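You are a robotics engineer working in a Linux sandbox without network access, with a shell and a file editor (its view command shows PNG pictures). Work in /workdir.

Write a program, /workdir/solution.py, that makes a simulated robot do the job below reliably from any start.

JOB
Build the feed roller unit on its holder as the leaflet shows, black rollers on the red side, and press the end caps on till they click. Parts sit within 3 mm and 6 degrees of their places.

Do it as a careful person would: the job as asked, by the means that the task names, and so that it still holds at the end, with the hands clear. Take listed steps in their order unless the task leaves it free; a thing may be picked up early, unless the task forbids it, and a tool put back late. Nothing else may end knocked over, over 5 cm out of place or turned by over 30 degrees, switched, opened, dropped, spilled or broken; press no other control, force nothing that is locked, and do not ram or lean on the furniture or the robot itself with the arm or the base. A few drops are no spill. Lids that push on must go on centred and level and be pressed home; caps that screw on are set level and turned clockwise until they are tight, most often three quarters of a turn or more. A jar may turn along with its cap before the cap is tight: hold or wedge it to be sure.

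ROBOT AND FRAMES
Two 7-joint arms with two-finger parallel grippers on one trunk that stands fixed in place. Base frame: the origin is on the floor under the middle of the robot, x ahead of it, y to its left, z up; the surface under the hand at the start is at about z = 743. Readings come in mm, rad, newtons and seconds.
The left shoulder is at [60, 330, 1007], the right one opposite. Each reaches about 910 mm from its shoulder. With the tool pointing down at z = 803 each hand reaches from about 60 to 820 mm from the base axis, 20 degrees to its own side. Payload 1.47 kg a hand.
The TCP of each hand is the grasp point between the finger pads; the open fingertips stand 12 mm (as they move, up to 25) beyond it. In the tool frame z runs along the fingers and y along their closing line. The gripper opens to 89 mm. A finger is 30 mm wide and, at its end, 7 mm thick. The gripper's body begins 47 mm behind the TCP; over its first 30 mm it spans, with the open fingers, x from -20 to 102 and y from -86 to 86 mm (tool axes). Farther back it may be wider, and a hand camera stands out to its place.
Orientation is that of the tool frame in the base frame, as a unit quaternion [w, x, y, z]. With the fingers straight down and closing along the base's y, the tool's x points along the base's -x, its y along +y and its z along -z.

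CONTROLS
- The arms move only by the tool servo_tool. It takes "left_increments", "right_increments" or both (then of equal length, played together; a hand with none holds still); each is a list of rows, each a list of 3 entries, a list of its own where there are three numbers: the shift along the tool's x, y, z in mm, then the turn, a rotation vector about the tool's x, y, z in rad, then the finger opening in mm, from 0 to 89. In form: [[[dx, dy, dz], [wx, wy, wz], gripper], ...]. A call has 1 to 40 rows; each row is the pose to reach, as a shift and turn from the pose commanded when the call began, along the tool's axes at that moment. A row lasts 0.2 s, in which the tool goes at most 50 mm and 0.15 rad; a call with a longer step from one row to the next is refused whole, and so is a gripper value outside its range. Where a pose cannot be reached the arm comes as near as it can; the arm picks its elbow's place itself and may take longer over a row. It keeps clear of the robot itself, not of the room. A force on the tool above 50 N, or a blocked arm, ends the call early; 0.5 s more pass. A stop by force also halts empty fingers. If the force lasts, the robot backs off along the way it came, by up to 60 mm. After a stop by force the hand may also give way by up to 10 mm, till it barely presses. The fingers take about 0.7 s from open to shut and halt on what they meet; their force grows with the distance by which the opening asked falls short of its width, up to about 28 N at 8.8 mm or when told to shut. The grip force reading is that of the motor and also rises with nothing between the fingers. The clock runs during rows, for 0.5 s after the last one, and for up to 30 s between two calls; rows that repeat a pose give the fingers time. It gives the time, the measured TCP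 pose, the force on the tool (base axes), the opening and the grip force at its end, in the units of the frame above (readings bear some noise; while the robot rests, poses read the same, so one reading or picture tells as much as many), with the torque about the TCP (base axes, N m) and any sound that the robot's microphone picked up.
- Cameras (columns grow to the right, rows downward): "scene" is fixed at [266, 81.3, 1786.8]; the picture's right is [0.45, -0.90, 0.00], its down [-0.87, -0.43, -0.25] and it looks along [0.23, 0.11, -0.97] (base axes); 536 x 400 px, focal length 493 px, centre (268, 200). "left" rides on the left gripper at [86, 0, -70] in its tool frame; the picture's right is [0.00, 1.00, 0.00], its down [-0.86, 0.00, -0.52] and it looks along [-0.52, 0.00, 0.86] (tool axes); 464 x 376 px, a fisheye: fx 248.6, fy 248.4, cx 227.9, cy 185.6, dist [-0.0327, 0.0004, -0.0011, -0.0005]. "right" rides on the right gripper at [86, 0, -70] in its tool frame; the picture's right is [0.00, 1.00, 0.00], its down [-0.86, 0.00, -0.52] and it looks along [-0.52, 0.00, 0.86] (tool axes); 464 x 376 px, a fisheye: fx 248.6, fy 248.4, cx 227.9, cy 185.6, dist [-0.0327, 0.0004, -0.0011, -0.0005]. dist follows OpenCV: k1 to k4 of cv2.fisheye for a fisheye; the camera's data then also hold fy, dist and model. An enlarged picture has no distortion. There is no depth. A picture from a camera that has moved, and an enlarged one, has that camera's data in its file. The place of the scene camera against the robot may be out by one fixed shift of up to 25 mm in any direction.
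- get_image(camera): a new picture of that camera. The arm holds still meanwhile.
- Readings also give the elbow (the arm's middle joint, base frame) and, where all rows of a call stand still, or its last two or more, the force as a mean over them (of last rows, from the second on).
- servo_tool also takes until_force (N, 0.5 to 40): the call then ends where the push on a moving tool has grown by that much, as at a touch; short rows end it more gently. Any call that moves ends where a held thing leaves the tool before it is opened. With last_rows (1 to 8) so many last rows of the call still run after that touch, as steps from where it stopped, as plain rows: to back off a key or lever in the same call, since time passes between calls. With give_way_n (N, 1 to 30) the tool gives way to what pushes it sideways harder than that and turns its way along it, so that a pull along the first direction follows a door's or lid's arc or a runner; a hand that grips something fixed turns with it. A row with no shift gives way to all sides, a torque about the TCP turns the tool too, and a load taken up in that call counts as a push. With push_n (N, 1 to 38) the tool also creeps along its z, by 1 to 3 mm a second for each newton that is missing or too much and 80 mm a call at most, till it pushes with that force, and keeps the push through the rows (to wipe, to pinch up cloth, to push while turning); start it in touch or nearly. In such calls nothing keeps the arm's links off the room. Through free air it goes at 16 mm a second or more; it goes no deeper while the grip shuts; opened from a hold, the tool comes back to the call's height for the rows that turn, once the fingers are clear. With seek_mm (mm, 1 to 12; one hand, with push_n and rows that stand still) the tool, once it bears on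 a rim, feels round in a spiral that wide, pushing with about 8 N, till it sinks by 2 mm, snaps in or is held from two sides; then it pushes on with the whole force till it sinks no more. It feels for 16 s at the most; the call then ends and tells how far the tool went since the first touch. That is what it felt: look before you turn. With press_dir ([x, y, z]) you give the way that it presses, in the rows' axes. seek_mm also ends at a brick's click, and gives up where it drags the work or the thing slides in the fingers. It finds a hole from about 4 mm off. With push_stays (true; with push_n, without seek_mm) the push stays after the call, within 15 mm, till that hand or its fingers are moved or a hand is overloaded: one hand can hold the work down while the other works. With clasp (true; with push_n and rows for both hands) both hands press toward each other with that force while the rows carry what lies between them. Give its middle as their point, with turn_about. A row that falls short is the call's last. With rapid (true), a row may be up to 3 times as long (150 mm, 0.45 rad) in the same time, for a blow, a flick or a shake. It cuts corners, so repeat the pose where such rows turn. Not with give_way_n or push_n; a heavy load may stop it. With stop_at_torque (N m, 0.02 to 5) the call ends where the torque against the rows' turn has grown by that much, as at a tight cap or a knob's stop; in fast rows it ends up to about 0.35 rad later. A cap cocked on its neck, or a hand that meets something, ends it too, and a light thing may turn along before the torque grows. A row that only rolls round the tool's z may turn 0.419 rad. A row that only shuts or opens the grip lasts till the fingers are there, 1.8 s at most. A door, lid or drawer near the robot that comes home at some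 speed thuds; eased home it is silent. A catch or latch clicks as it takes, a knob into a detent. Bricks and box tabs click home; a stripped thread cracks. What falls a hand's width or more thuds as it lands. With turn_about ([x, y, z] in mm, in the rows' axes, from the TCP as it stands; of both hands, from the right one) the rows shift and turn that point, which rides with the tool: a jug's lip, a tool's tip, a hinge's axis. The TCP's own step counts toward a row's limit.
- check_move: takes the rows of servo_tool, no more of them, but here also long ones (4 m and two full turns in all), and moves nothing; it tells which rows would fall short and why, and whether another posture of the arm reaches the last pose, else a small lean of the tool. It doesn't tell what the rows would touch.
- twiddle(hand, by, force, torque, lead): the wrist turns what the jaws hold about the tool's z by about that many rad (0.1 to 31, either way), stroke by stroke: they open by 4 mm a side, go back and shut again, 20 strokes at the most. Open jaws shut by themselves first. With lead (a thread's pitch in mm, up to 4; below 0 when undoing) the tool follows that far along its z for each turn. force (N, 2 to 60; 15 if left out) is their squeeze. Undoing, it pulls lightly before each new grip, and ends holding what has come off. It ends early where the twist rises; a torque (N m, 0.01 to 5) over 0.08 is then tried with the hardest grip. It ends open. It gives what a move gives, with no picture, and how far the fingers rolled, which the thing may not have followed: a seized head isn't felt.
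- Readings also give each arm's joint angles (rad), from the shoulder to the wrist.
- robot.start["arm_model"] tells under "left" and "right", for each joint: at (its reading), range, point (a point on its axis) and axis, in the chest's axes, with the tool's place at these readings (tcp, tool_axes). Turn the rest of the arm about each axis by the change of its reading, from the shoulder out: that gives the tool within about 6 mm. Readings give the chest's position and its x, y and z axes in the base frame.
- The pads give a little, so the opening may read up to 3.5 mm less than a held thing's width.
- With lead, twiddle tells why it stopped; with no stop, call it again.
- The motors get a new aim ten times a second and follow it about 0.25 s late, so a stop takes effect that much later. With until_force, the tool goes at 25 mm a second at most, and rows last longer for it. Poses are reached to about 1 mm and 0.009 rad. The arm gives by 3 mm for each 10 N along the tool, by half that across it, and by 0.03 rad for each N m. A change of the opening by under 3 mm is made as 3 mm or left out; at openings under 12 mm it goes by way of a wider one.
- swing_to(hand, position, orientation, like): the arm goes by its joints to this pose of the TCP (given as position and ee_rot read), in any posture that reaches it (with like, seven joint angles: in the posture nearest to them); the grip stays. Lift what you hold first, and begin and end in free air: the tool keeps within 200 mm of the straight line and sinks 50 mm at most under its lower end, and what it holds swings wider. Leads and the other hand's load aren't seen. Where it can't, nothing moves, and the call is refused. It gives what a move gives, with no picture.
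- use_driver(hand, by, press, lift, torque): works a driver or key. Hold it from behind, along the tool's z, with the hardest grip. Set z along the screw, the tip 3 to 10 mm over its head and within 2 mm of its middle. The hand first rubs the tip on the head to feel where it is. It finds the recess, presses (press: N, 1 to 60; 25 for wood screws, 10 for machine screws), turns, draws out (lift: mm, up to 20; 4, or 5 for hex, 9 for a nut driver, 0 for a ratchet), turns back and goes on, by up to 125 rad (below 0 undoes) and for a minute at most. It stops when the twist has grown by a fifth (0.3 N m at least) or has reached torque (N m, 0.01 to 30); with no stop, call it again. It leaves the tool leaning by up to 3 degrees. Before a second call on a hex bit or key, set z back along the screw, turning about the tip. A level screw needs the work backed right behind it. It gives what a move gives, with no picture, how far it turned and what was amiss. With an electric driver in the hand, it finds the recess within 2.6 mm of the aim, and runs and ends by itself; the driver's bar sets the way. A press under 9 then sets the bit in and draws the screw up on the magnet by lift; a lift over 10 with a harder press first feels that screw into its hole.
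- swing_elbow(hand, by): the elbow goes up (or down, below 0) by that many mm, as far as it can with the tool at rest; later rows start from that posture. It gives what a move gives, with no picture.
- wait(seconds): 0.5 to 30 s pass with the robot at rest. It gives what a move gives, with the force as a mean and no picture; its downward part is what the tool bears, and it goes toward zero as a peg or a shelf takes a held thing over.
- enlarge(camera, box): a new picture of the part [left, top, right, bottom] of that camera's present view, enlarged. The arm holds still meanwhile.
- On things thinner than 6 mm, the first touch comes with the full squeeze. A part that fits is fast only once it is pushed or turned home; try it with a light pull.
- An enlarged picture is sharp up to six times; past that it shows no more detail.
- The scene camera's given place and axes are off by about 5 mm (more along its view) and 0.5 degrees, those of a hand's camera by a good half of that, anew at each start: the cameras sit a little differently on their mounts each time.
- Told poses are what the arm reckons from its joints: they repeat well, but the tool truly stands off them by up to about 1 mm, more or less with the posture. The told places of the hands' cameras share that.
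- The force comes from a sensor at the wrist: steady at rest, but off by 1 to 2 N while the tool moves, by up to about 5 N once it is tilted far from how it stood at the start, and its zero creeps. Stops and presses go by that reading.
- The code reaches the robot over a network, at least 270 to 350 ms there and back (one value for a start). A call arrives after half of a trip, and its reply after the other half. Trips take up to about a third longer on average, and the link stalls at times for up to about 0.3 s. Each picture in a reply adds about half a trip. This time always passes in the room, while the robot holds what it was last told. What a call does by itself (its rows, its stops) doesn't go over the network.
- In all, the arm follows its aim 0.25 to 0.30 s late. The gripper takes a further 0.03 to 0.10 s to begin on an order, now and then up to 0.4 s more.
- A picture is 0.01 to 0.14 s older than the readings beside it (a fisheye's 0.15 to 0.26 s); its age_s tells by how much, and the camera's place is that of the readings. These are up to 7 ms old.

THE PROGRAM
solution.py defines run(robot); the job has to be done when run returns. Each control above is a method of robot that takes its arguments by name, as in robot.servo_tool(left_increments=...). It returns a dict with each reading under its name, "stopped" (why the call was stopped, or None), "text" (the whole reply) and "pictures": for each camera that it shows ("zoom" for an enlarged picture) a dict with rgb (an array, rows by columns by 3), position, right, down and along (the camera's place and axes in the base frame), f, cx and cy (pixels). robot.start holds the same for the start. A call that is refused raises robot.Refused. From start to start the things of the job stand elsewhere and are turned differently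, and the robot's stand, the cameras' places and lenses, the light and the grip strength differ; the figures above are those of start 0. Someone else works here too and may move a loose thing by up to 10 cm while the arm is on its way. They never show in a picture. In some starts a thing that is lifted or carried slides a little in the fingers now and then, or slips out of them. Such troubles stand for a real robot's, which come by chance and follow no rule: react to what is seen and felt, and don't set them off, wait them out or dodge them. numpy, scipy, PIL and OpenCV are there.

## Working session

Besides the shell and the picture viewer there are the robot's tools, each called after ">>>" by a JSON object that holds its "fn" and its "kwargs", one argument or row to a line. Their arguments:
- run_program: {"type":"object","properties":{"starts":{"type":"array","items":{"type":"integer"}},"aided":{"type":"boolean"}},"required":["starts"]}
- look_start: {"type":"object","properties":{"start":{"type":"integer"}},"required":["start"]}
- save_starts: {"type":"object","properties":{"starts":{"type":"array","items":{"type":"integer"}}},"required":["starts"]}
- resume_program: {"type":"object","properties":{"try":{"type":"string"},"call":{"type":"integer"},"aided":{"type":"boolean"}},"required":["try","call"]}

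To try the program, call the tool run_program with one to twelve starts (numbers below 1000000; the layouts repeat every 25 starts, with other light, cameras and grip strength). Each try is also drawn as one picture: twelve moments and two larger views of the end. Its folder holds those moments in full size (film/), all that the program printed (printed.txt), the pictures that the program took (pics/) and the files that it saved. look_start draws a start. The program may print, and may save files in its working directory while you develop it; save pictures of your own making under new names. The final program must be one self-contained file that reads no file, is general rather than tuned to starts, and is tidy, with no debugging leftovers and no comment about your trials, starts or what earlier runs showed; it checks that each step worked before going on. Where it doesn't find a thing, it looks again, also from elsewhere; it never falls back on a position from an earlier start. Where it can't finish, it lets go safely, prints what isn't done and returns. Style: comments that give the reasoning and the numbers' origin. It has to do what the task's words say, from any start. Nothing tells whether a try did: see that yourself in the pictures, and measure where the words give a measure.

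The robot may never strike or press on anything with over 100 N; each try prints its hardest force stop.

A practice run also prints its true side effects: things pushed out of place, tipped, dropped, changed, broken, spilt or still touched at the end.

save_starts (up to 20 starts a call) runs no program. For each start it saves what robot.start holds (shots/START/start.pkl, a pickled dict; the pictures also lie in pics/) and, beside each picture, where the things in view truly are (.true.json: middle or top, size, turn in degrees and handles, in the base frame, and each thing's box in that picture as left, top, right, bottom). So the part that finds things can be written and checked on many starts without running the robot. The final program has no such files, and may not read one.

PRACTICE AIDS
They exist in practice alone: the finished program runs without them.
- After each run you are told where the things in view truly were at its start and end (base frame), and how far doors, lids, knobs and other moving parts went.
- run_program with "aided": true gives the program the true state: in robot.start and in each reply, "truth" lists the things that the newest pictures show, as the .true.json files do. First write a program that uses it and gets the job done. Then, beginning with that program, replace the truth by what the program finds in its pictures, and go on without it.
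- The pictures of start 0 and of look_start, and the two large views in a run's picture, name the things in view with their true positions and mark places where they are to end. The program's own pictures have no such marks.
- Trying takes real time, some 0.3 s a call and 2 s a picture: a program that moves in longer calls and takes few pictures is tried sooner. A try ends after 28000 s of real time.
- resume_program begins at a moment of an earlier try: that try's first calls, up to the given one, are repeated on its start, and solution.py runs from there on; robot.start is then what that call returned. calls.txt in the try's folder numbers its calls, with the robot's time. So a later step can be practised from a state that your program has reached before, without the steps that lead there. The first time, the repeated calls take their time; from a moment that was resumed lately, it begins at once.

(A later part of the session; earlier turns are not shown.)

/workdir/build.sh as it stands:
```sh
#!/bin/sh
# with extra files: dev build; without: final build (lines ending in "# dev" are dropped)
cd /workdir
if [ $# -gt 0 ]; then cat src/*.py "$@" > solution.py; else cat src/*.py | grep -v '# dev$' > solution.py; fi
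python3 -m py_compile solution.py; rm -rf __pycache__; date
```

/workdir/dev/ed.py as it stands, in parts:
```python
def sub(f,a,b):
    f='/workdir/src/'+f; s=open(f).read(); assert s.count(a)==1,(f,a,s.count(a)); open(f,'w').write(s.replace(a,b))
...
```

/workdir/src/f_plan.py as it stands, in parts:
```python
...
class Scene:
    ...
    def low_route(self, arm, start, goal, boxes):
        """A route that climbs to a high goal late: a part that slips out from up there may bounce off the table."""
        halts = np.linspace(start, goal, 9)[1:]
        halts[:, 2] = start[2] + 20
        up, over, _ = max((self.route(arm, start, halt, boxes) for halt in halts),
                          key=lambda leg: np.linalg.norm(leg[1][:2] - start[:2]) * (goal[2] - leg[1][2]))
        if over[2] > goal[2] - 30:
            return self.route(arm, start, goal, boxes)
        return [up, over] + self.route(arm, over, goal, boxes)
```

```bash
cd /workdir && cat src/g_look.py
```

```text
# --------------------------------------------------------------------------------------
# Looking about
# --------------------------------------------------------------------------------------

CONFIRMED = 0.35  # in a close view a part's outline has over half support, and bare mat next to none


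class Bench:
    """Keeps the scene up to date and moves the hands through it, one at a time."""

    def __init__(self, robot):
        self.cell = Cell(robot)
        self.arms = self.cell.arms
        self.scene = Scene()

    def park(self, arm):
        """Takes a hand beside the work, out of the other arm's way, and straightens a wound-up arm."""
        rest = np.array([430.0, 600.0 * arm.sign, self.scene.table + 280, 0.6 * arm.sign, 0.0])
        wound_up = arm.wound_up()
        if np.linalg.norm(arm.pose.p - rest[:3]) > 30:
            arm.move(*self.scene.route(arm, arm.stance, rest, arm.boxes()))
        if wound_up or arm.wound_up():
            print('UNWIND', arm.side, arm.reading('joint angles'))  # dev
            arm.unwind(rest)

    def travel(self, arm, goal, hold=None):
        for other in self.arms:
            if other is not arm or (arm.wound_up() and not hold):
                self.park(other)
        if hold:
            route = self.scene.low_route(arm, arm.stance, arm.unwound(goal), np.vstack([arm.boxes(), hold.box()]))
        else:
            route = self.scene.route(arm, arm.stance, arm.unwound(goal), arm.boxes())
        if not arm.move(*route, settle=1):
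            raise Trouble(f"the {arm.side} hand was stopped on its way ({self.cell.readings['stopped']})")

    def view(self, arm, point, height, azimuth, lean):
        """The stance that has the camera `height` above the table and the point well ahead of the fingers."""
        sight = tool_pose([0, 0, 0, azimuth, lean]).R @ unit(np.array([-0.42, 0, 1]))
        eye = point + sight * (self.scene.table + height - point[2]) / sight[2]
        return stance_for(eye, arm.told_mount.p, azimuth, lean)

    def look_down(self, point):
        """Brings the nearer hand's camera over a point, high enough to see 185 mm around it."""
        arm = min(self.arms, key=lambda a: np.linalg.norm(point - a.shoulder))
        eye = np.r_[point[:2], self.scene.table + 380]
        stances = [stance_for(eye, arm.told_mount.p, arm.outward(eye) - arm.sign * a, 0.25) for a in (0, 0.8, 1.6)]
        arm.opening = 89.0
        self.travel(arm, min(stances, key=lambda stance: strain(arm, stance)))
        return arm

    def holder_pictures(self):
        yield from (Picture(data) for data in self.cell.robot.start["pictures"].values())
        for y in (0, 250, -250):
            yield self.look_down(np.array([520, y, self.scene.table])).snapshot()

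    def find_holder(self):
        for picture in self.holder_pictures():
            pose, support = holder_in(picture, self.scene.table + HOLDER_HEIGHT)
            if support > 0.85:
                self.scene.holder = pose
                return
        raise Trouble("the holder was not found")

    def calibrate(self, arm):
        """Looks at the holder from six sides to learn the camera's true mount and the holder's true place."""
        holder, views = self.scene.holder, []
        for lift in (0, 50):
            for side, lean, height in ((-2, 0, 290), (-1.2, 0.6, 300), (0, 0, 290), (0, 0.7, 380), (1.2, 0.6, 300),
                                       (2, 0, 290)):
                stances = [self.view(arm, holder.p, height + lift, arm.outward(holder.p) + arm.sign * side, share * lean)
                           for share in (1, 0.75, 0.5)]
                self.travel(arm, next((s for s in stances if arm.slack(s) < CRAMPED), stances[-1]))
                picture = arm.zoom(holder(HOLDER_CORNERS), 20)
                pose, support = holder_in(picture, holder.p[2])
                if support > 0.8:
                    views.append((picture, pose))
            if len(views) >= 5:
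                arm.mount, arm.holder, miss = calibrate(*zip(*views))
                print('CAL', arm.side, len(views), arm.mount.p, arm.holder.p, round(miss, 2))  # dev
                if miss < 0.6:
                    self.scene.holder, self.scene.table = arm.holder, arm.holder.p[2] - HOLDER_HEIGHT
                    return
        raise Trouble(f"the {arm.side} camera's views of the holder do not agree")

    def scan(self, point, lost=None):
        """Notes what stands within some 140 mm of a point of the mat, and parts of the lost kind however they lie.

        Gives the camera's whole picture.
        """
        scene, arm = self.scene, self.look_down(point)
        whole, before = arm.snapshot(), list(scene.loose)
        tiles = [arm.zoom(point + scene.holder.R @ [x, y, 0], 115) for x in (-72, 72) for y in (-65, 65)]
        for tile in tiles:
            for thing in detect(tile, ON_THE_MAT, tile.on_plane(tile.size / 2, scene.table * UP), 140):
                if scene.is_ours(thing, tile):
                    scene.note(thing)
        if isinstance(lost, Turned):
            known = [thing for thing in scene.loose if thing.kind is not lost or thing in before]
            self.find_strays(arm, tiles, lost, scene.fixed + known)
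        return whole

    def find_strays(self, arm, tiles, kind, known):
        """Takes a close look at each patch of a kind's colour that is new."""
        scene, seen = self.scene, []
        patches = [ends for tile in tiles for ends in strays(tile, kind, known, scene.table)]
        # Of the overlapping tiles' views of a patch, the longest is the one that is not cut off.
        for ends in sorted(patches, key=lambda ends: -np.linalg.norm(ends[1] - ends[0])):
            spot = np.r_[ends.mean(0)[:2], scene.table]
            if any(np.linalg.norm(spot - other) < 10 for other in seen) or not scene.is_ours(Thing(CAP, Pose(spot)), None):
                continue
            seen.append(spot)
            TAG[0] = 'stray ' + kind.name  # dev
            picture = arm.zoom(ends, max(kind.height - np.linalg.norm(ends[1] - ends[0]), kind.width / 2) + 12)
            thing = explain(picture, kind, ends, known, scene.table)
            print('STRAY', kind.name, spot, [round(t.support, 2) for t in EXPLAINED]); SHOW(kind.shape, thing.pose, picture); REC[-1]['ends'] = ends  # dev
            if thing.support > 0.25:
                scene.loose = [t for t in scene.loose if t in known or np.linalg.norm(t.pose.p - spot) > kind.width]
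                scene.loose.append(thing)
                known = known + [thing]

    def places(self, shift=0.0):
        """Places for scans of the whole mat, which reaches 400 mm to each side of the holder and 260 before and behind."""
        return [self.scene.holder([x + shift, y + shift, -HOLDER_HEIGHT])
                for x, y in ((290, 130), (290, -130), (0, -130), (0, 130), (-290, 130), (-290, -130))]

    def find_rods(self):
        """Looks at each rack from the side, where a shaft's tip and a pillar's stand well apart."""
        for rack in self.scene.stock(RACK):
            across = rack.pose.R[:, 1]
            arm = self.look_down(rack.pose.p - 80 * np.copysign(1, across[0]) * across)
            TAG[0] = 'rack'  # dev
            picture = arm.zoom(rack.pose([0, 0, RACK.height]), 85)
            rack.pose, rack.support = locate(picture, RACK.shape, [rack.pose], SLIDE_AND_TURN, 20)
            SHOW(RACK.shape, rack.pose, picture); print('RACK', round(rack.support, 2))  # dev
            if rack.support < 0.5:
                self.scene.loose.remove(rack)
                continue
            for foot in rack.pose([(x, 0, RACK_FLOOR) for x in (-RACK_X, RACK_X)]):
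                TAG[0] = 'rod'  # dev
                picture = arm.zoom([foot + PILLAR.height * UP, foot + SHAFT.height * UP], 22)
                rod = max((Thing(kind, *locate(picture, kind.top_shape, [Pose(foot)], SLIDE, 8))
                           for kind in (SHAFT, PILLAR)), key=lambda thing: thing.support)
                print('ROD', rod.kind.name, rod.pose.p - foot, round(rod.support, 2)); SHOW(rod.kind.top_shape, rod.pose, picture)  # dev
                if rod.support > 0.5:  # the other rod's flanks alone give up to 0.43
                    self.scene.note(rod)

    def search(self, kind, count, near):
        """Looks till `count` parts of a kind are known: near a point, then all over the mat from two sets of places."""
        scene, places = self.scene, [np.r_[near[:2], self.scene.table]]
        for shift in (0, -50):
            places += sorted(self.places(shift), key=lambda place: np.linalg.norm(place - near))
        if kind.is_rod and len(scene.stock(kind)) < count:
            self.find_rods()
        for place in places:
            if len(scene.stock(kind)) < count:
                racks = scene.stock(RACK)
                self.scan(place, kind)
                if kind.is_rod and len(scene.stock(RACK)) > len(racks):
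                    self.find_rods()

    def set_up(self):
        scene = self.scene = Scene()
        self.find_holder()
        for arm in self.arms[::-1]:
            self.calibrate(arm)
        scene.fixed.append(Thing(HOLDER, scene.holder.moved(-HOLDER_HEIGHT * UP)))
        pictures = [self.scan(place) for place in self.places()]
        scene.fixed.append(Thing(LEAFLET, find_leaflet(pictures, scene.holder)[0]))
        scene.loose = [thing for thing in scene.loose if scene.is_ours(thing, None)]
        for place in self.places(-50):
            if any(len(scene.stock(kind)) < kind.count for kind in ON_THE_MAT):
                self.scan(place)
        print('SURVEY', [(t.kind.name[:7], t.pose.p[:2].round().tolist(), round(t.support, 2)) for t in scene.loose])  # dev
        # What is seen more often than the kit has it is a chance match.
        scene.loose = [thing for kind in ON_THE_MAT for thing in scene.stock(kind)[:kind.count]]
        self.find_rods()
```

```bash
cd /workdir && cat src/h_job.py; cat dev/rec.py
```

```text
# --------------------------------------------------------------------------------------
# The job
# --------------------------------------------------------------------------------------

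TOUCH = 5.0  # N: well over the force sensor's error while the tool moves
# Where a part catches, it is tried this far ahead and aside; a hand camera is least sure of "ahead".
FEELERS = [(0, 0), (1.7, 0), (-1.7, 0), (0, 1.7), (0, -1.7), (3.4, 0), (-3.4, 0)]


def headroom(thing):
    """How far a hand has to rise from its grip on a part for its fingertips to be well over it."""
    return 25 + (thing.kind.height - GRIP_HEIGHT[thing.kind] if thing.stands else thing.kind.width)


class Job(Bench):
    def __init__(self, robot):
        super().__init__(robot)
        self.seats = leaflet_seats()  # those that are still to be filled
        self.carried = None  # the plan of the part that is in a hand
        self.latest = None  # the loose part that is being worked on

    def reach(self, arm, stance, goal, hold=None):
        """Travels to a stance on the way to a goal, and makes sure that the arm got there."""
        self.travel(arm, stance, hold)
        if not arm.is_at(arm.within_reach(stance)):
            arm.move(stance, settle=2)
        if not arm.is_at(arm.within_reach(stance)):
            self.scene.failed.append(goal)
            raise Trouble(f"the {arm.side} arm fell short")

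    def confirm(self, arm, thing):
        """Measures a loose part afresh from close by, unless it is hidden from there or seen at too flat an angle."""
        kind, self.latest = thing.kind, thing
        outline = (kind.top_shape if thing.stands else kind.shape)(thing.pose.local(arm.eye.p))
        points = thing.pose(outline[:, :3])
        shown = ~self.scene.hidden(points, arm.eye.p)
        if shown.mean() < 0.2 or unit(arm.eye.p - points.mean(0))[2] < 0.55:
            return
        TAG[0] = 'pick ' + kind.name + ('' if thing.stands else ' fallen')  # dev
        picture = arm.zoom(points, 15)
        pose, support = locate(picture, lambda _eye: outline[shown], [thing.pose], SLIDE_AND_TURN, 8, slack=3)
        print('  look', pose.p, pose.p - thing.pose.p, round(support, 2)); SHOW(lambda _eye: outline[shown], pose, picture)  # dev
        if support > CONFIRMED:
            thing.pose, thing.support = pose, support
        elif thing.stands:  # the flanks of a lying part may mirror the mat too well to be seen
            self.scene.loose.remove(thing)
            raise Trouble(f"the {kind.name} is not where it was")

    def take(self, plan):
        """Picks a part up. Someone may move it meanwhile, so the hand looks twice on its way down."""
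        arm, thing, scene = plan.arm, plan.thing, self.scene
        kind, stance, above = thing.kind, plan.take.stance, headroom(thing)
        twist = stance[3] - heading(thing.pose.R[:, 1])
        arm.opening = plan.take.opening
        for height in (above + (40 if kind.is_rod and thing.stands else 100), above):
            self.reach(arm, raised(stance, height), stance)
            self.confirm(arm, thing)
            stance = stance_for(thing.pose.p, plan.hold.origin, heading(thing.pose.R[:, 1]) + twist, stance[4])
        arm.move(raised(stance, above - 5))
        arm.move(stance, step=4, settle=1, until_force=TOUCH)
        if arm.is_at(stance):
            arm.grip(0)
        scene.loose.remove(thing)
        if not arm.holds(kind):
            scene.failed.append(stance)
            arm.grip(plan.take.opening)
            arm.rise(above)
            raise Trouble(f"the fingers did not get hold of the {kind.name}")
        self.carried = plan
        if not thing.stands:
            arm.rise(80)  # room for the turn
        else:
            arm.rise(30 if kind.is_rod else 12, step=6)
        self.check_grip()

    def check_grip(self):
        if not self.carried.arm.holds(self.carried.thing.kind):
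            raise Slip(f"the {self.carried.thing.kind.name} slipped out of the fingers")

    def measure_hold(self):
        """Sees how the carried part really lies in the fingers. Tells whether that is about as it was thought to."""
        self.check_grip()
        arm, hold, tool = self.carried.arm, self.carried.hold, self.carried.arm.pose
        kind, guess = hold.kind, tool * hold.pose
        ahead, aside, up = guess.R.T
        # Between the pads a part can slide ahead or down, and swing about the point where they press.
        pivot = GRIP_HEIGHT[kind] * up
        swing = np.r_[np.cross(pivot, aside), aside]
        freedom = shifts(0.5, aside) + shifts(0.5 if kind.is_rod else 2, ahead, up) + [0.1 * swing]
        TAG[0] = 'held ' + kind.name  # dev
        picture = arm.zoom(guess([[0, 0, 0], [0, 0, min(kind.height, 30)]]), kind.length / 2 + 12)
        pose, support = locate(picture, kind.held_shape, [guess], freedom, 2, slack=4)
        if support < 0.7:
            guesses = [guess.moved(-down * up).nudged(angle * swing)
                       for down in (0, 2.5, 5) for angle in np.linspace(-0.3, 0.3, 31 if kind.is_rod else 9)]
            pose, support = max((pose, support), locate(picture, kind.held_shape, guesses, freedom,
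                                                        1.5 if kind.is_rod else 8, slack=3, tries=5), key=lambda r: r[1])
        print('  held', guess.local(pose.p), np.degrees(pose.R[:, 2] @ ahead).round(1), round(support, 2))  # dev
        SHOW(kind.held_shape, pose, picture); REC[-1]['guess'] = (guess.p, guess.R)  # dev
        if support < CONFIRMED:
            raise Trouble(f"the {kind.name} cannot be made out between the fingers")
        seen = tool.inverse() * pose
        self.carried.hold = Hold(kind, seen.p, np.arctan2(seen.R[0, 2], -seen.R[2, 2]))
        return np.linalg.norm(seen.p - hold.origin) < 3 and abs(self.carried.hold.lean - hold.lean) < 0.035

    def let_go(self, opening):
        self.carried.arm.grip(opening)
        self.carried = None

    def set_down(self, leave):
        """Puts the carried part on the mat."""
        plan, stance = self.carried, leave.stance
        arm, thing, kind = plan.arm, plan.thing, plan.thing.kind
        stood, thing.pose = thing.stands, tool_pose(stance) * plan.hold.pose
        self.reach(arm, raised(stance, 35), stance, plan.hold)
        if thing.stands and (stood or kind.is_rod):
            with suppress(Trouble):
                self.measure_hold()
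            stance = plan.hold.stance(thing.pose.p, stance[3])
        self.check_grip()
        # After a quarter turn, the fingertips come to the mat before the part does.
        tips = tool_pose(stance)([(x, 0, finger_length(kind.width)) for x in (-15, 15)])[:, 2].min()
        lowest = raised(stance, max(-1.5, self.scene.table + 1 - tips))
        arm.move(raised(lowest, 10))
        arm.move(lowest, step=2, until_force=TOUCH)
        self.let_go(leave.opening)
        arm.rise(headroom(thing))
        if stood:
            self.scene.loose.append(thing)
        else:
            self.find_again(thing)

    def find_again(self, thing):
        """Looks for a part that has got away. Tells whether all that are needed of its kind are now known."""
        needed = sum(seat.kind is thing.kind for seat in self.seats)
        self.search(thing.kind, needed, thing.pose([0, 0, thing.kind.height / 2]))
        return len(self.scene.stock(thing.kind)) >= needed

    def relay(self, thing):
        """Moves a part to a free spot, if a hand can. Room may be tight, so it is first measured from right above."""
        if thing.stands:
            self.confirm(self.look_down(thing.pose.p), thing)
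        plan = self.scene.plan_relay(self.arms, thing)
        print('RELAY', thing.kind.name, *([plan.arm.side, plan.hold.origin, plan.take.stance, plan.leave.stance] if np.isfinite(plan.cost) else []), round(plan.cost, 1))  # dev
        if np.isfinite(plan.cost):
            self.take(plan)
            self.set_down(plan.leave)

    def make_room(self):
        """Moves the parts that stand awkwardly, while nothing is built that would be in the hand's way."""
        for thing in self.scene.awkward(self.arms, self.seats):
            self.relay(thing)

    def stand_up(self):
        """Stands fallen parts up. A cap on its head takes two quarter turns, and a part may topple again."""
        for _ in range(6):
            fallen = [thing for thing in self.scene.loose if not thing.stands]
            if fallen:
                self.relay(fallen[0])

    def sight(self, arm, seat):
        """Where the seat is, and the mouth above it, as this arm has them in its present posture."""
        TAG[0] = 'holder'  # dev
        picture = arm.zoom(arm.holder(HOLDER_CORNERS), 5)
        holder, support = fit([picture], holder_shape, arm.holder, shifts(1, *np.eye(3)))
        print('  holder', holder.p - arm.holder.p, round(support, 2)); SHOW(holder_shape, holder, picture)  # dev
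        if support < CONFIRMED:
            holder = arm.holder  # mostly hidden by now; it is bolted down
        end = seat.pose(holder).p
        if seat.kind.is_rod:
            return end, end + seat.travel * UP
        # A shaft has play in its hole, so its tip may stand a millimetre or two off.
        sways = []
        for x in [seat.x] if seat.x else [SHAFT_X, -SHAFT_X]:
            shaft = holder * Pose([x, 0, -HOLE_DEPTH])
            TAG[0] = 'tip'  # dev
            picture = arm.zoom(shaft([0, 0, SHAFT.height - 5]), 14)
            pose, support = locate(picture, SHAFT.top_shape, [shaft], SLIDE, 5, slack=3)
            print('  tip', pose.p - shaft.p, round(support, 2)); SHOW(SHAFT.top_shape, pose, picture)  # dev
            if support > CONFIRMED:
                sways.append(pose.p - shaft.p)
        if not sways:
            raise Trouble("the shaft's tip is not to be seen")
        return end, end + seat.travel * UP + np.mean(sways, 0)

    def feel_down(self, goal, step, force, feelers):
        """Lowers the carried part; where it catches, lifts it a little and tries beside. Tells whether it got there."""
        arm = self.carried.arm
        for ahead, aside in feelers:
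            target = goal + np.r_[turn_z(goal[3]) @ [ahead, aside, 0], 0, 0]
            if ahead or aside:
                arm.rise(3)
                arm.move(raised(target, arm.pose.p[2] - goal[2]))
            arm.move(target, step=step, until_force=force)
            self.check_grip()
            if arm.pose.p[2] < goal[2] + 2.5:
                return True
        return False

    def thread(self, seat, mouth, end, fall):
        """Brings the carried part onto its shaft or into its hole, and leads it down till `fall` is left."""
        arm = self.carried.arm
        arm.move(raised(mouth, arm.pose.p[2] - mouth[2]), raised(mouth, 6), settle=1)
        self.check_grip()
        arm.move(raised(mouth, 3), settle=1)
        self.check_grip()
        # 13 mm takes a part past the shaft's thin tip and onto its full width.
        if not (arm.is_at(raised(mouth, 3))
                and self.feel_down(raised(mouth, -min(13, seat.travel - 3)), 1.5, TOUCH, FEELERS)):
            arm.rise(30, step=5)
            raise Trouble(f"the {seat.kind.name} does not go on")
        if seat.travel > 16:
            self.feel_down(raised(end, max(fall, 3)), 5, 2 * TOUCH, FEELERS[:5])
        if not fall:
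            arm.move(raised(end, -1.5), step=1, until_force=TOUCH)
        print('  put left', round(arm.pose.p[2] - end[2], 1), 'planned', fall)  # dev

    def put(self, seat):
        """Puts the carried part on. Tells whether the fingers had it till the end."""
        plan, scene = self.carried, self.scene
        arm, leave = plan.arm, plan.leave
        for _ in range(4):
            self.reach(arm, sighting_stance(arm, leave.stance, seat), leave.stance, plan.hold)
            if self.measure_hold():
                break
            leave = scene.at_seat(arm, plan.hold, seat, scene.obstacles())
            if not np.isfinite(leave.cost):
                raise Trouble(f"the {seat.kind.name} has slid too far in the fingers")
        scene.failed.append(leave.stance)
        end, mouth = (plan.hold.stance(point, leave.stance[3]) for point in self.sight(arm, seat))
        with suppress(Slip):  # from here on, a part that slips out may still end on its seat
            self.thread(seat, mouth, end, leave.fall)
        led = arm.holds(seat.kind)
        self.let_go(leave.opening)
        self.latest = None
        arm.rise(arm.holder.p[2] + TIP_Z + 45 - arm.pose.p[2])
        return led

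    def height_off(self, arm, seat):
        """How far above its seat a part is, seen from the side; None if it is not on the way to it at all."""
        kind, home = seat.kind, seat.pose(arm.holder)
        arm.opening = 89.0
        for along in (0, np.copysign(60, seat.x)):
            eye = arm.holder([seat.x + along, 140, 255])
            stances = [stance_for(eye, arm.told_mount.p, heading(home.R[:, 0]) + a, 0) for a in (0, np.pi)]
            self.travel(arm, min(stances, key=lambda stance: strain(arm, stance)))
            for low in np.arange(0, seat.travel, 30):
                TAG[0] = 'inspect ' + seat.name[5:]  # dev
                picture = arm.zoom(home([[0, 0, low], [0, 0, low + 30]]) + kind.height * UP, kind.length / 2 + 12)
                guesses = [home.moved(height * UP) for height in np.arange(low, low + 30, 3)]
                pose, support = locate(picture, kind.top_shape, guesses, SLIDE, 2.5, slack=2.5)
                # The part lies on the line of sight that fits; of that line, take the point over the seat.
                ray = pose([0, 0, kind.height]) - picture.eye.p
                top = picture.eye.p + ray * ((home.p - picture.eye.p)[:2] @ ray[:2]) / (ray[:2] @ ray[:2])
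                print('  seated', home.local(top) - kind.height * UP, round(support, 2)); SHOW(kind.top_shape, pose, picture)  # dev
                if support > 0.42:
                    return top[2] - kind.height - home.p[2]
        return None

    def press_cap(self, seat):
        """Presses a cap with the shut fingertips, harder and harder, till it clicks."""
        scene, tip = self.scene, finger_length(0)
        obstacles = scene.obstacles(scene.fixed[-1])
        # A leaning hand presses with its lower corner.
        points = [Hold(CAP, np.array([-14 if lean else 0, 0, tip]) - CAP.height * tool_pose([0, 0, 0, 0, lean]).R[2],
                       lean, 2 * np.degrees(lean) / 10) for lean in LEANS[:4]]
        plan = cheapest(Plan(arm, None, hold, Option(0), scene.at_seat(arm, hold, seat, obstacles))
                        for arm in self.arms for hold in points)
        if not np.isfinite(plan.cost):
            raise GiveUp("no hand can get over the cap")
        arm, home, clicks = plan.arm, plan.leave.stance, self.cell.clicks
        scene.failed.append(home)
        arm.opening = 0.0
        self.reach(arm, raised(home, 25), home)
        arm.move(raised(home, 7), settle=2)
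        idle, mark = arm.reading("force"), arm.sent
        # The arm gives by 0.5 mm for each N, and sideways too, so each step aims at the cap's middle again.
        # Push fits take up to 35 N, and a call stops at 50.
        for _ in range(14):
            force = (arm.reading("force") - idle)[2]
            if self.cell.clicks > clicks or force > 41 or arm.pose.p[2] < home[2] - 4:
                break
            arm.move(raised(home, arm.pose.p[2] - home[2] - (3.5 if force < 30 else 2)), step=1.5)
        print('  press', arm.side, round(force, 1), arm.pose.p - home[:3], self.cell.clicks - clicks)  # dev
        arm.retrace(mark)
        arm.rise(20)

    def bring(self, seat):
        """Fetches a part and puts it on. Gives the arm that did it, and whether it led the part till the end."""
        scene, kind = self.scene, seat.kind
        self.search(kind, 1, scene.holder.p)
        self.stand_up()
        if not scene.stock(kind):
            raise GiveUp(f"no {kind.name} is to be seen")
        plan = scene.plan(self.arms, scene.stock(kind), seat)
        if plan.cost > AWKWARD + (20 if kind.is_rod else 3):
            self.relay(plan.thing if np.isfinite(plan.cost) else scene.stock(kind)[0])
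            plan = scene.plan(self.arms, scene.stock(kind), seat)
        if not np.isfinite(plan.cost):
            raise Trouble(f"no hand can bring the {kind.name} to the holder")
        print('SEAT', seat.name, plan.arm.side, plan.take.stance, plan.leave.stance, plan.leave.fall, round(plan.cost, 1), 't', self.cell.readings['clock'])  # dev
        self.take(plan)
        return plan.arm, self.put(seat)

    def empty_hand(self):
        """Sets down what a hand still holds: on a free spot, or else where it came from."""
        plan, scene = self.carried, self.scene
        for last_try in (False, False, True):
            if self.carried and plan.arm.holds(plan.thing.kind):
                leave = cheapest(scene.at_mat(plan.arm, plan.hold, spot, scene.obstacles())
                                 for spot in scene.free_spots(plan.thing.kind))
                with suppress(Trouble):
                    self.set_down(plan.take if last_try or not np.isfinite(leave.cost) else leave)
        if self.carried:
            plan.thing.pose = plan.arm.pose * plan.hold.pose
            self.let_go(plan.take.opening)
            print('LOST', plan.thing.kind.name, plan.thing.pose.p - scene.table * UP); TAG[0] = 'lost'; plan.arm.snapshot()  # dev

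    def persist(self, step, *arguments):
        """Does a step. After a trouble it empties the hand, finds the part again and starts anew."""
        for _ in range(7):
            try:
                return step(*arguments)
            except Trouble as trouble:
                print(f"Trying again, since {trouble}.")
                with suppress(Trouble):
                    self.empty_hand()
                    if self.latest:
                        self.find_again(self.latest)
        raise GiveUp("a step failed again and again")

    def fill(self, seat):
        scene, part = self.scene, Thing(seat.kind, seat.pose(self.scene.holder))
        for _ in range(4):
            arm, led = self.persist(self.bring, seat)
            scene.fixed.append(part)
            height = self.persist(self.height_off, arm, seat)
            if height is not None:
                if height > 5.5:
                    raise GiveUp(f"the {seat.kind.name} sticks {height:.0f} mm above its seat")
                return
            print('UNSEEN', seat.name, led)  # dev
            if not self.persist(self.find_again, part):
                if not led:
                    raise GiveUp(f"the {seat.kind.name} slipped out and is nowhere to be seen")
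                return  # it was felt going on and lies nowhere else, so it is only hard to see
            scene.fixed.remove(part)
        raise GiveUp(f"the {seat.kind.name} does not stay on")

    def build(self):
        self.persist(self.set_up)
        with suppress(GiveUp):  # a part that cannot be moved now gets another try in its turn
            self.persist(self.make_room)
        while self.seats:
            seat, clicks = self.seats[0], self.cell.clicks
            self.fill(seat)
            if seat.kind is CAP:
                for _ in range(3):
                    if self.cell.clicks == clicks:
                        self.persist(self.press_cap, seat)
                if self.cell.clicks == clicks:
                    raise GiveUp("the cap does not click")
            self.seats.pop(0)


def run(robot):
    job = Job(robot)
    JOB.append(job)  # dev
    try:
        job.build()
        print("The feed roller unit is built, and both end caps clicked.")
    except GiveUp as reason:
        print(f"Stopped: {reason}. Not done: " + "; ".join(seat.name for seat in job.seats))
    for arm in job.arms:
        with suppress(Trouble):
            job.park(arm)

# ---- dev only: record all pictures and calls
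import pickle, time, builtins, traceback
np.set_printoptions(precision=2,suppress=True,linewidth=200,legacy='1.25')
REC=[]; TAG=['']; JOB=[]
_call=Cell.call
def _rec_call(self,control,**a):
    r=_call(self,control,**a)
    for c,p in r.get('pictures',{}).items():
        h=a.get('camera')
        REC.append(dict(tag=TAG[0],n=len(self.replies),hand=h,pic={k:v for k,v in p.items() if k!='rgb'},name=c,read={k:v for k,v in self.readings.items() if k.startswith(h)},truth=r.get('truth'),show=[]))
    if control not in('enlarge','get_image'):
        TAG[0]=''
        h=a.get('hand') or ('left' if 'left_increments' in a else 'right')
        g=lambda k:np.array(r.get(h+'_'+k,0))
        print('    .',len(self.replies),control[:5],h[0],len(a.get(h+'_increments',[])),{k:v for k,v in a.items() if 'incr' not in k and control=='servo_tool'},g('position'),'F',g('force'),'w',g('width'),g('gripper_force'),'q',g('joint angles'),(r['stopped'] or '')[:90],*re.findall('heard.*',r['text']))
        builtins.print(len(self.replies),r['text'],file=_TXT,flush=True)
    return r
Cell.call=_rec_call
def SHOW(shape,pose,picture):
    o=shape(pose.local(picture.eye.p))
    if len(o):
        px,n=picture.draw(o,pose); REC[-1]['show'].append((px,picture.pair(px,n,1.2)[1],pose.p,pose.R))
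_LOG=open('log.txt','w'); _TXT=open('text.txt','w')
def print(*a,**k):
    builtins.print(*a,file=_LOG,flush=True)
    if str(a[0]).startswith(('Stopped','The feed')): builtins.print(a[0][:130])
_run=run
def run(robot):
    try: _run(robot)
    except Exception: print(traceback.format_exc()); builtins.print(traceback.format_exc()[-600:])
    finally:
        pickle.dump(dict(rec=REC,arms={a.side:(a.mount.p,a.mount.R,a.holder.p,a.holder.R) for a in JOB[0].arms if a.holder}),open('log.pkl','wb'))
```

```bash
cd /workdir && cat dev/ed.py && cat dev/brief.py && cat dev/stats.py && PYTHONPATH=dev python3 - <<'E'
from ed import *
sub('f_plan','        halts[:, 2] = start[2] + 20\n','        halts[:, 2], halts[:, 4] = start[2] + 20, start[4]\n')
E
./build.sh dev/rec.py
```

```text
def sub(f,a,b):
    f='/workdir/src/'+f; s=open(f).read(); assert s.count(a)==1,(f,a,s.count(a)); open(f,'w').write(s.replace(a,b))
def between(f,a,b,new):
    """replace from a up to (not including) b"""
    f='/workdir/src/'+f; s=open(f).read(); assert s.count(a)==1,(f,a,s.count(a)); i=s.index(a); j=s.index(b,i+len(a)) if b else len(s); open(f,'w').write(s[:i]+new+s[j:])
import sys,re,glob
for d in sorted(sum([glob.glob('/workdir/runs/'+a+'*') if '_' not in a else ['/workdir/runs/'+a] for a in sys.argv[1:]],[])):
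    print('\n==',d.split('/')[-1],end=' ')
    for l in open(d+'/log.txt'):
        if l.startswith((' ','SEAT','SURVEY','UNWIND','CAL','RACK','ROD')) and 'File' not in l: continue
        v=[float(x) for x in re.findall(r'-?\d+\.?\d*',l)]
        if l.startswith('STRAY'):
            if max(v[3:])>0.15: print('s(%d,%d:%s)'%(v[0],v[1],' '.join('%d'%(100*x) for x in v[3:])),end=' ')
        elif l.startswith('RELAY'): print('R(%s %s)'%(' '.join(l.split()[1:3])[:9],'%d>%d c%.0f'%(57.3*v[7],57.3*v[12],v[13]) if v else 'none'),end=' ')
        elif l.startswith('DROP'): print('\n ',re.sub(r'\.\d*| +(?= )','',l.strip()),end=' ')
        else: print('<'+re.sub(' +',' ',l.strip().replace('Trying again, since ','')[:100])+'>',end=' ')
import sys,re,glob,numpy as np,collections
np.set_printoptions(precision=2,suppress=True,linewidth=200)
S=collections.defaultdict(list)
for d in sorted(sum([glob.glob('/workdir/runs/'+a+'*') for a in sys.argv[1:]],[])):
    kind=''
    for l in open(d+'/log.txt'):
        m=re.match(r'(SEAT step \d+:|RELAY) (.*?) (on the|left|right)',l)
        if m: kind=m.group(2)[:10]
        w=l.split()
        if l.startswith('  ') and w[0] in('look','held','holder','tip','put','seated','press'):
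            v=[float(x) for x in re.findall(r'-?\d+\.?\d*',l)]
            S[w[0],kind if w[0] in('held','seated','look') else ''].append(v)
            odd={'held':lambda:max(map(abs,v[:3]))>2.2 or abs(v[3])>2.5 or v[4]<0.6,'tip':lambda:max(map(abs,v[:2]))>2 or v[3]<0.6,'put':lambda:abs(v[0]-v[1])>(4 if 'cap' in kind else 2),'seated':lambda:abs(v[2])>(4.5 if 'cap' in kind else 2.5) or v[3]<0.47,'press':lambda:v[0]>30 or v[-1]!=1,'look':lambda:0.2<v[-1]<0.5 or (v[-1]>0.3 and max(map(abs,v[3:5]))>3),'holder':lambda:v[3]>0.35 and max(map(abs,v[:3]))>1.3}[w[0]]()
            if odd: print(d.split('_')[-1],kind,re.sub(' +',' ',l.strip()))
if '-q' not in sys.argv:
  for k in sorted(S):
    a=np.array(S[k])
    if k[0]=='look': a=a[a[:,-1]>0.35][:,-1:]
    if k[0]=='put': a=a[:,:1]-a[:,1:]
    print(*k,len(a),re.sub(' +',' ',f'{a.min(0)} {a.max(0)}'))
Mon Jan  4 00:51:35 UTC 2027Traceback (most recent call last):
  File "<stdin>", line 2, in <module>
  File "/workdir/dev/ed.py", line 2, in sub
    f='/workdir/src/'+f; s=open(f).read(); assert s.count(a)==1,(f,a,s.count(a)); open(f,'w').write(s.replace(a,b))
                           ~~~~^^^
FileNotFoundError: [Errno 2] No such file or directory: '/workdir/src/f_plan'
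```

```bash
cd /workdir && PYTHONPATH=dev python3 - <<'E'
from ed import *
sub('f_plan.py','        halts[:, 2] = start[2] + 20\n','        halts[:, 2], halts[:, 4] = start[2] + 20, start[4]\n')
E
./build.sh dev/rec.py
```

```text
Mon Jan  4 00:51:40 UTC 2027
```

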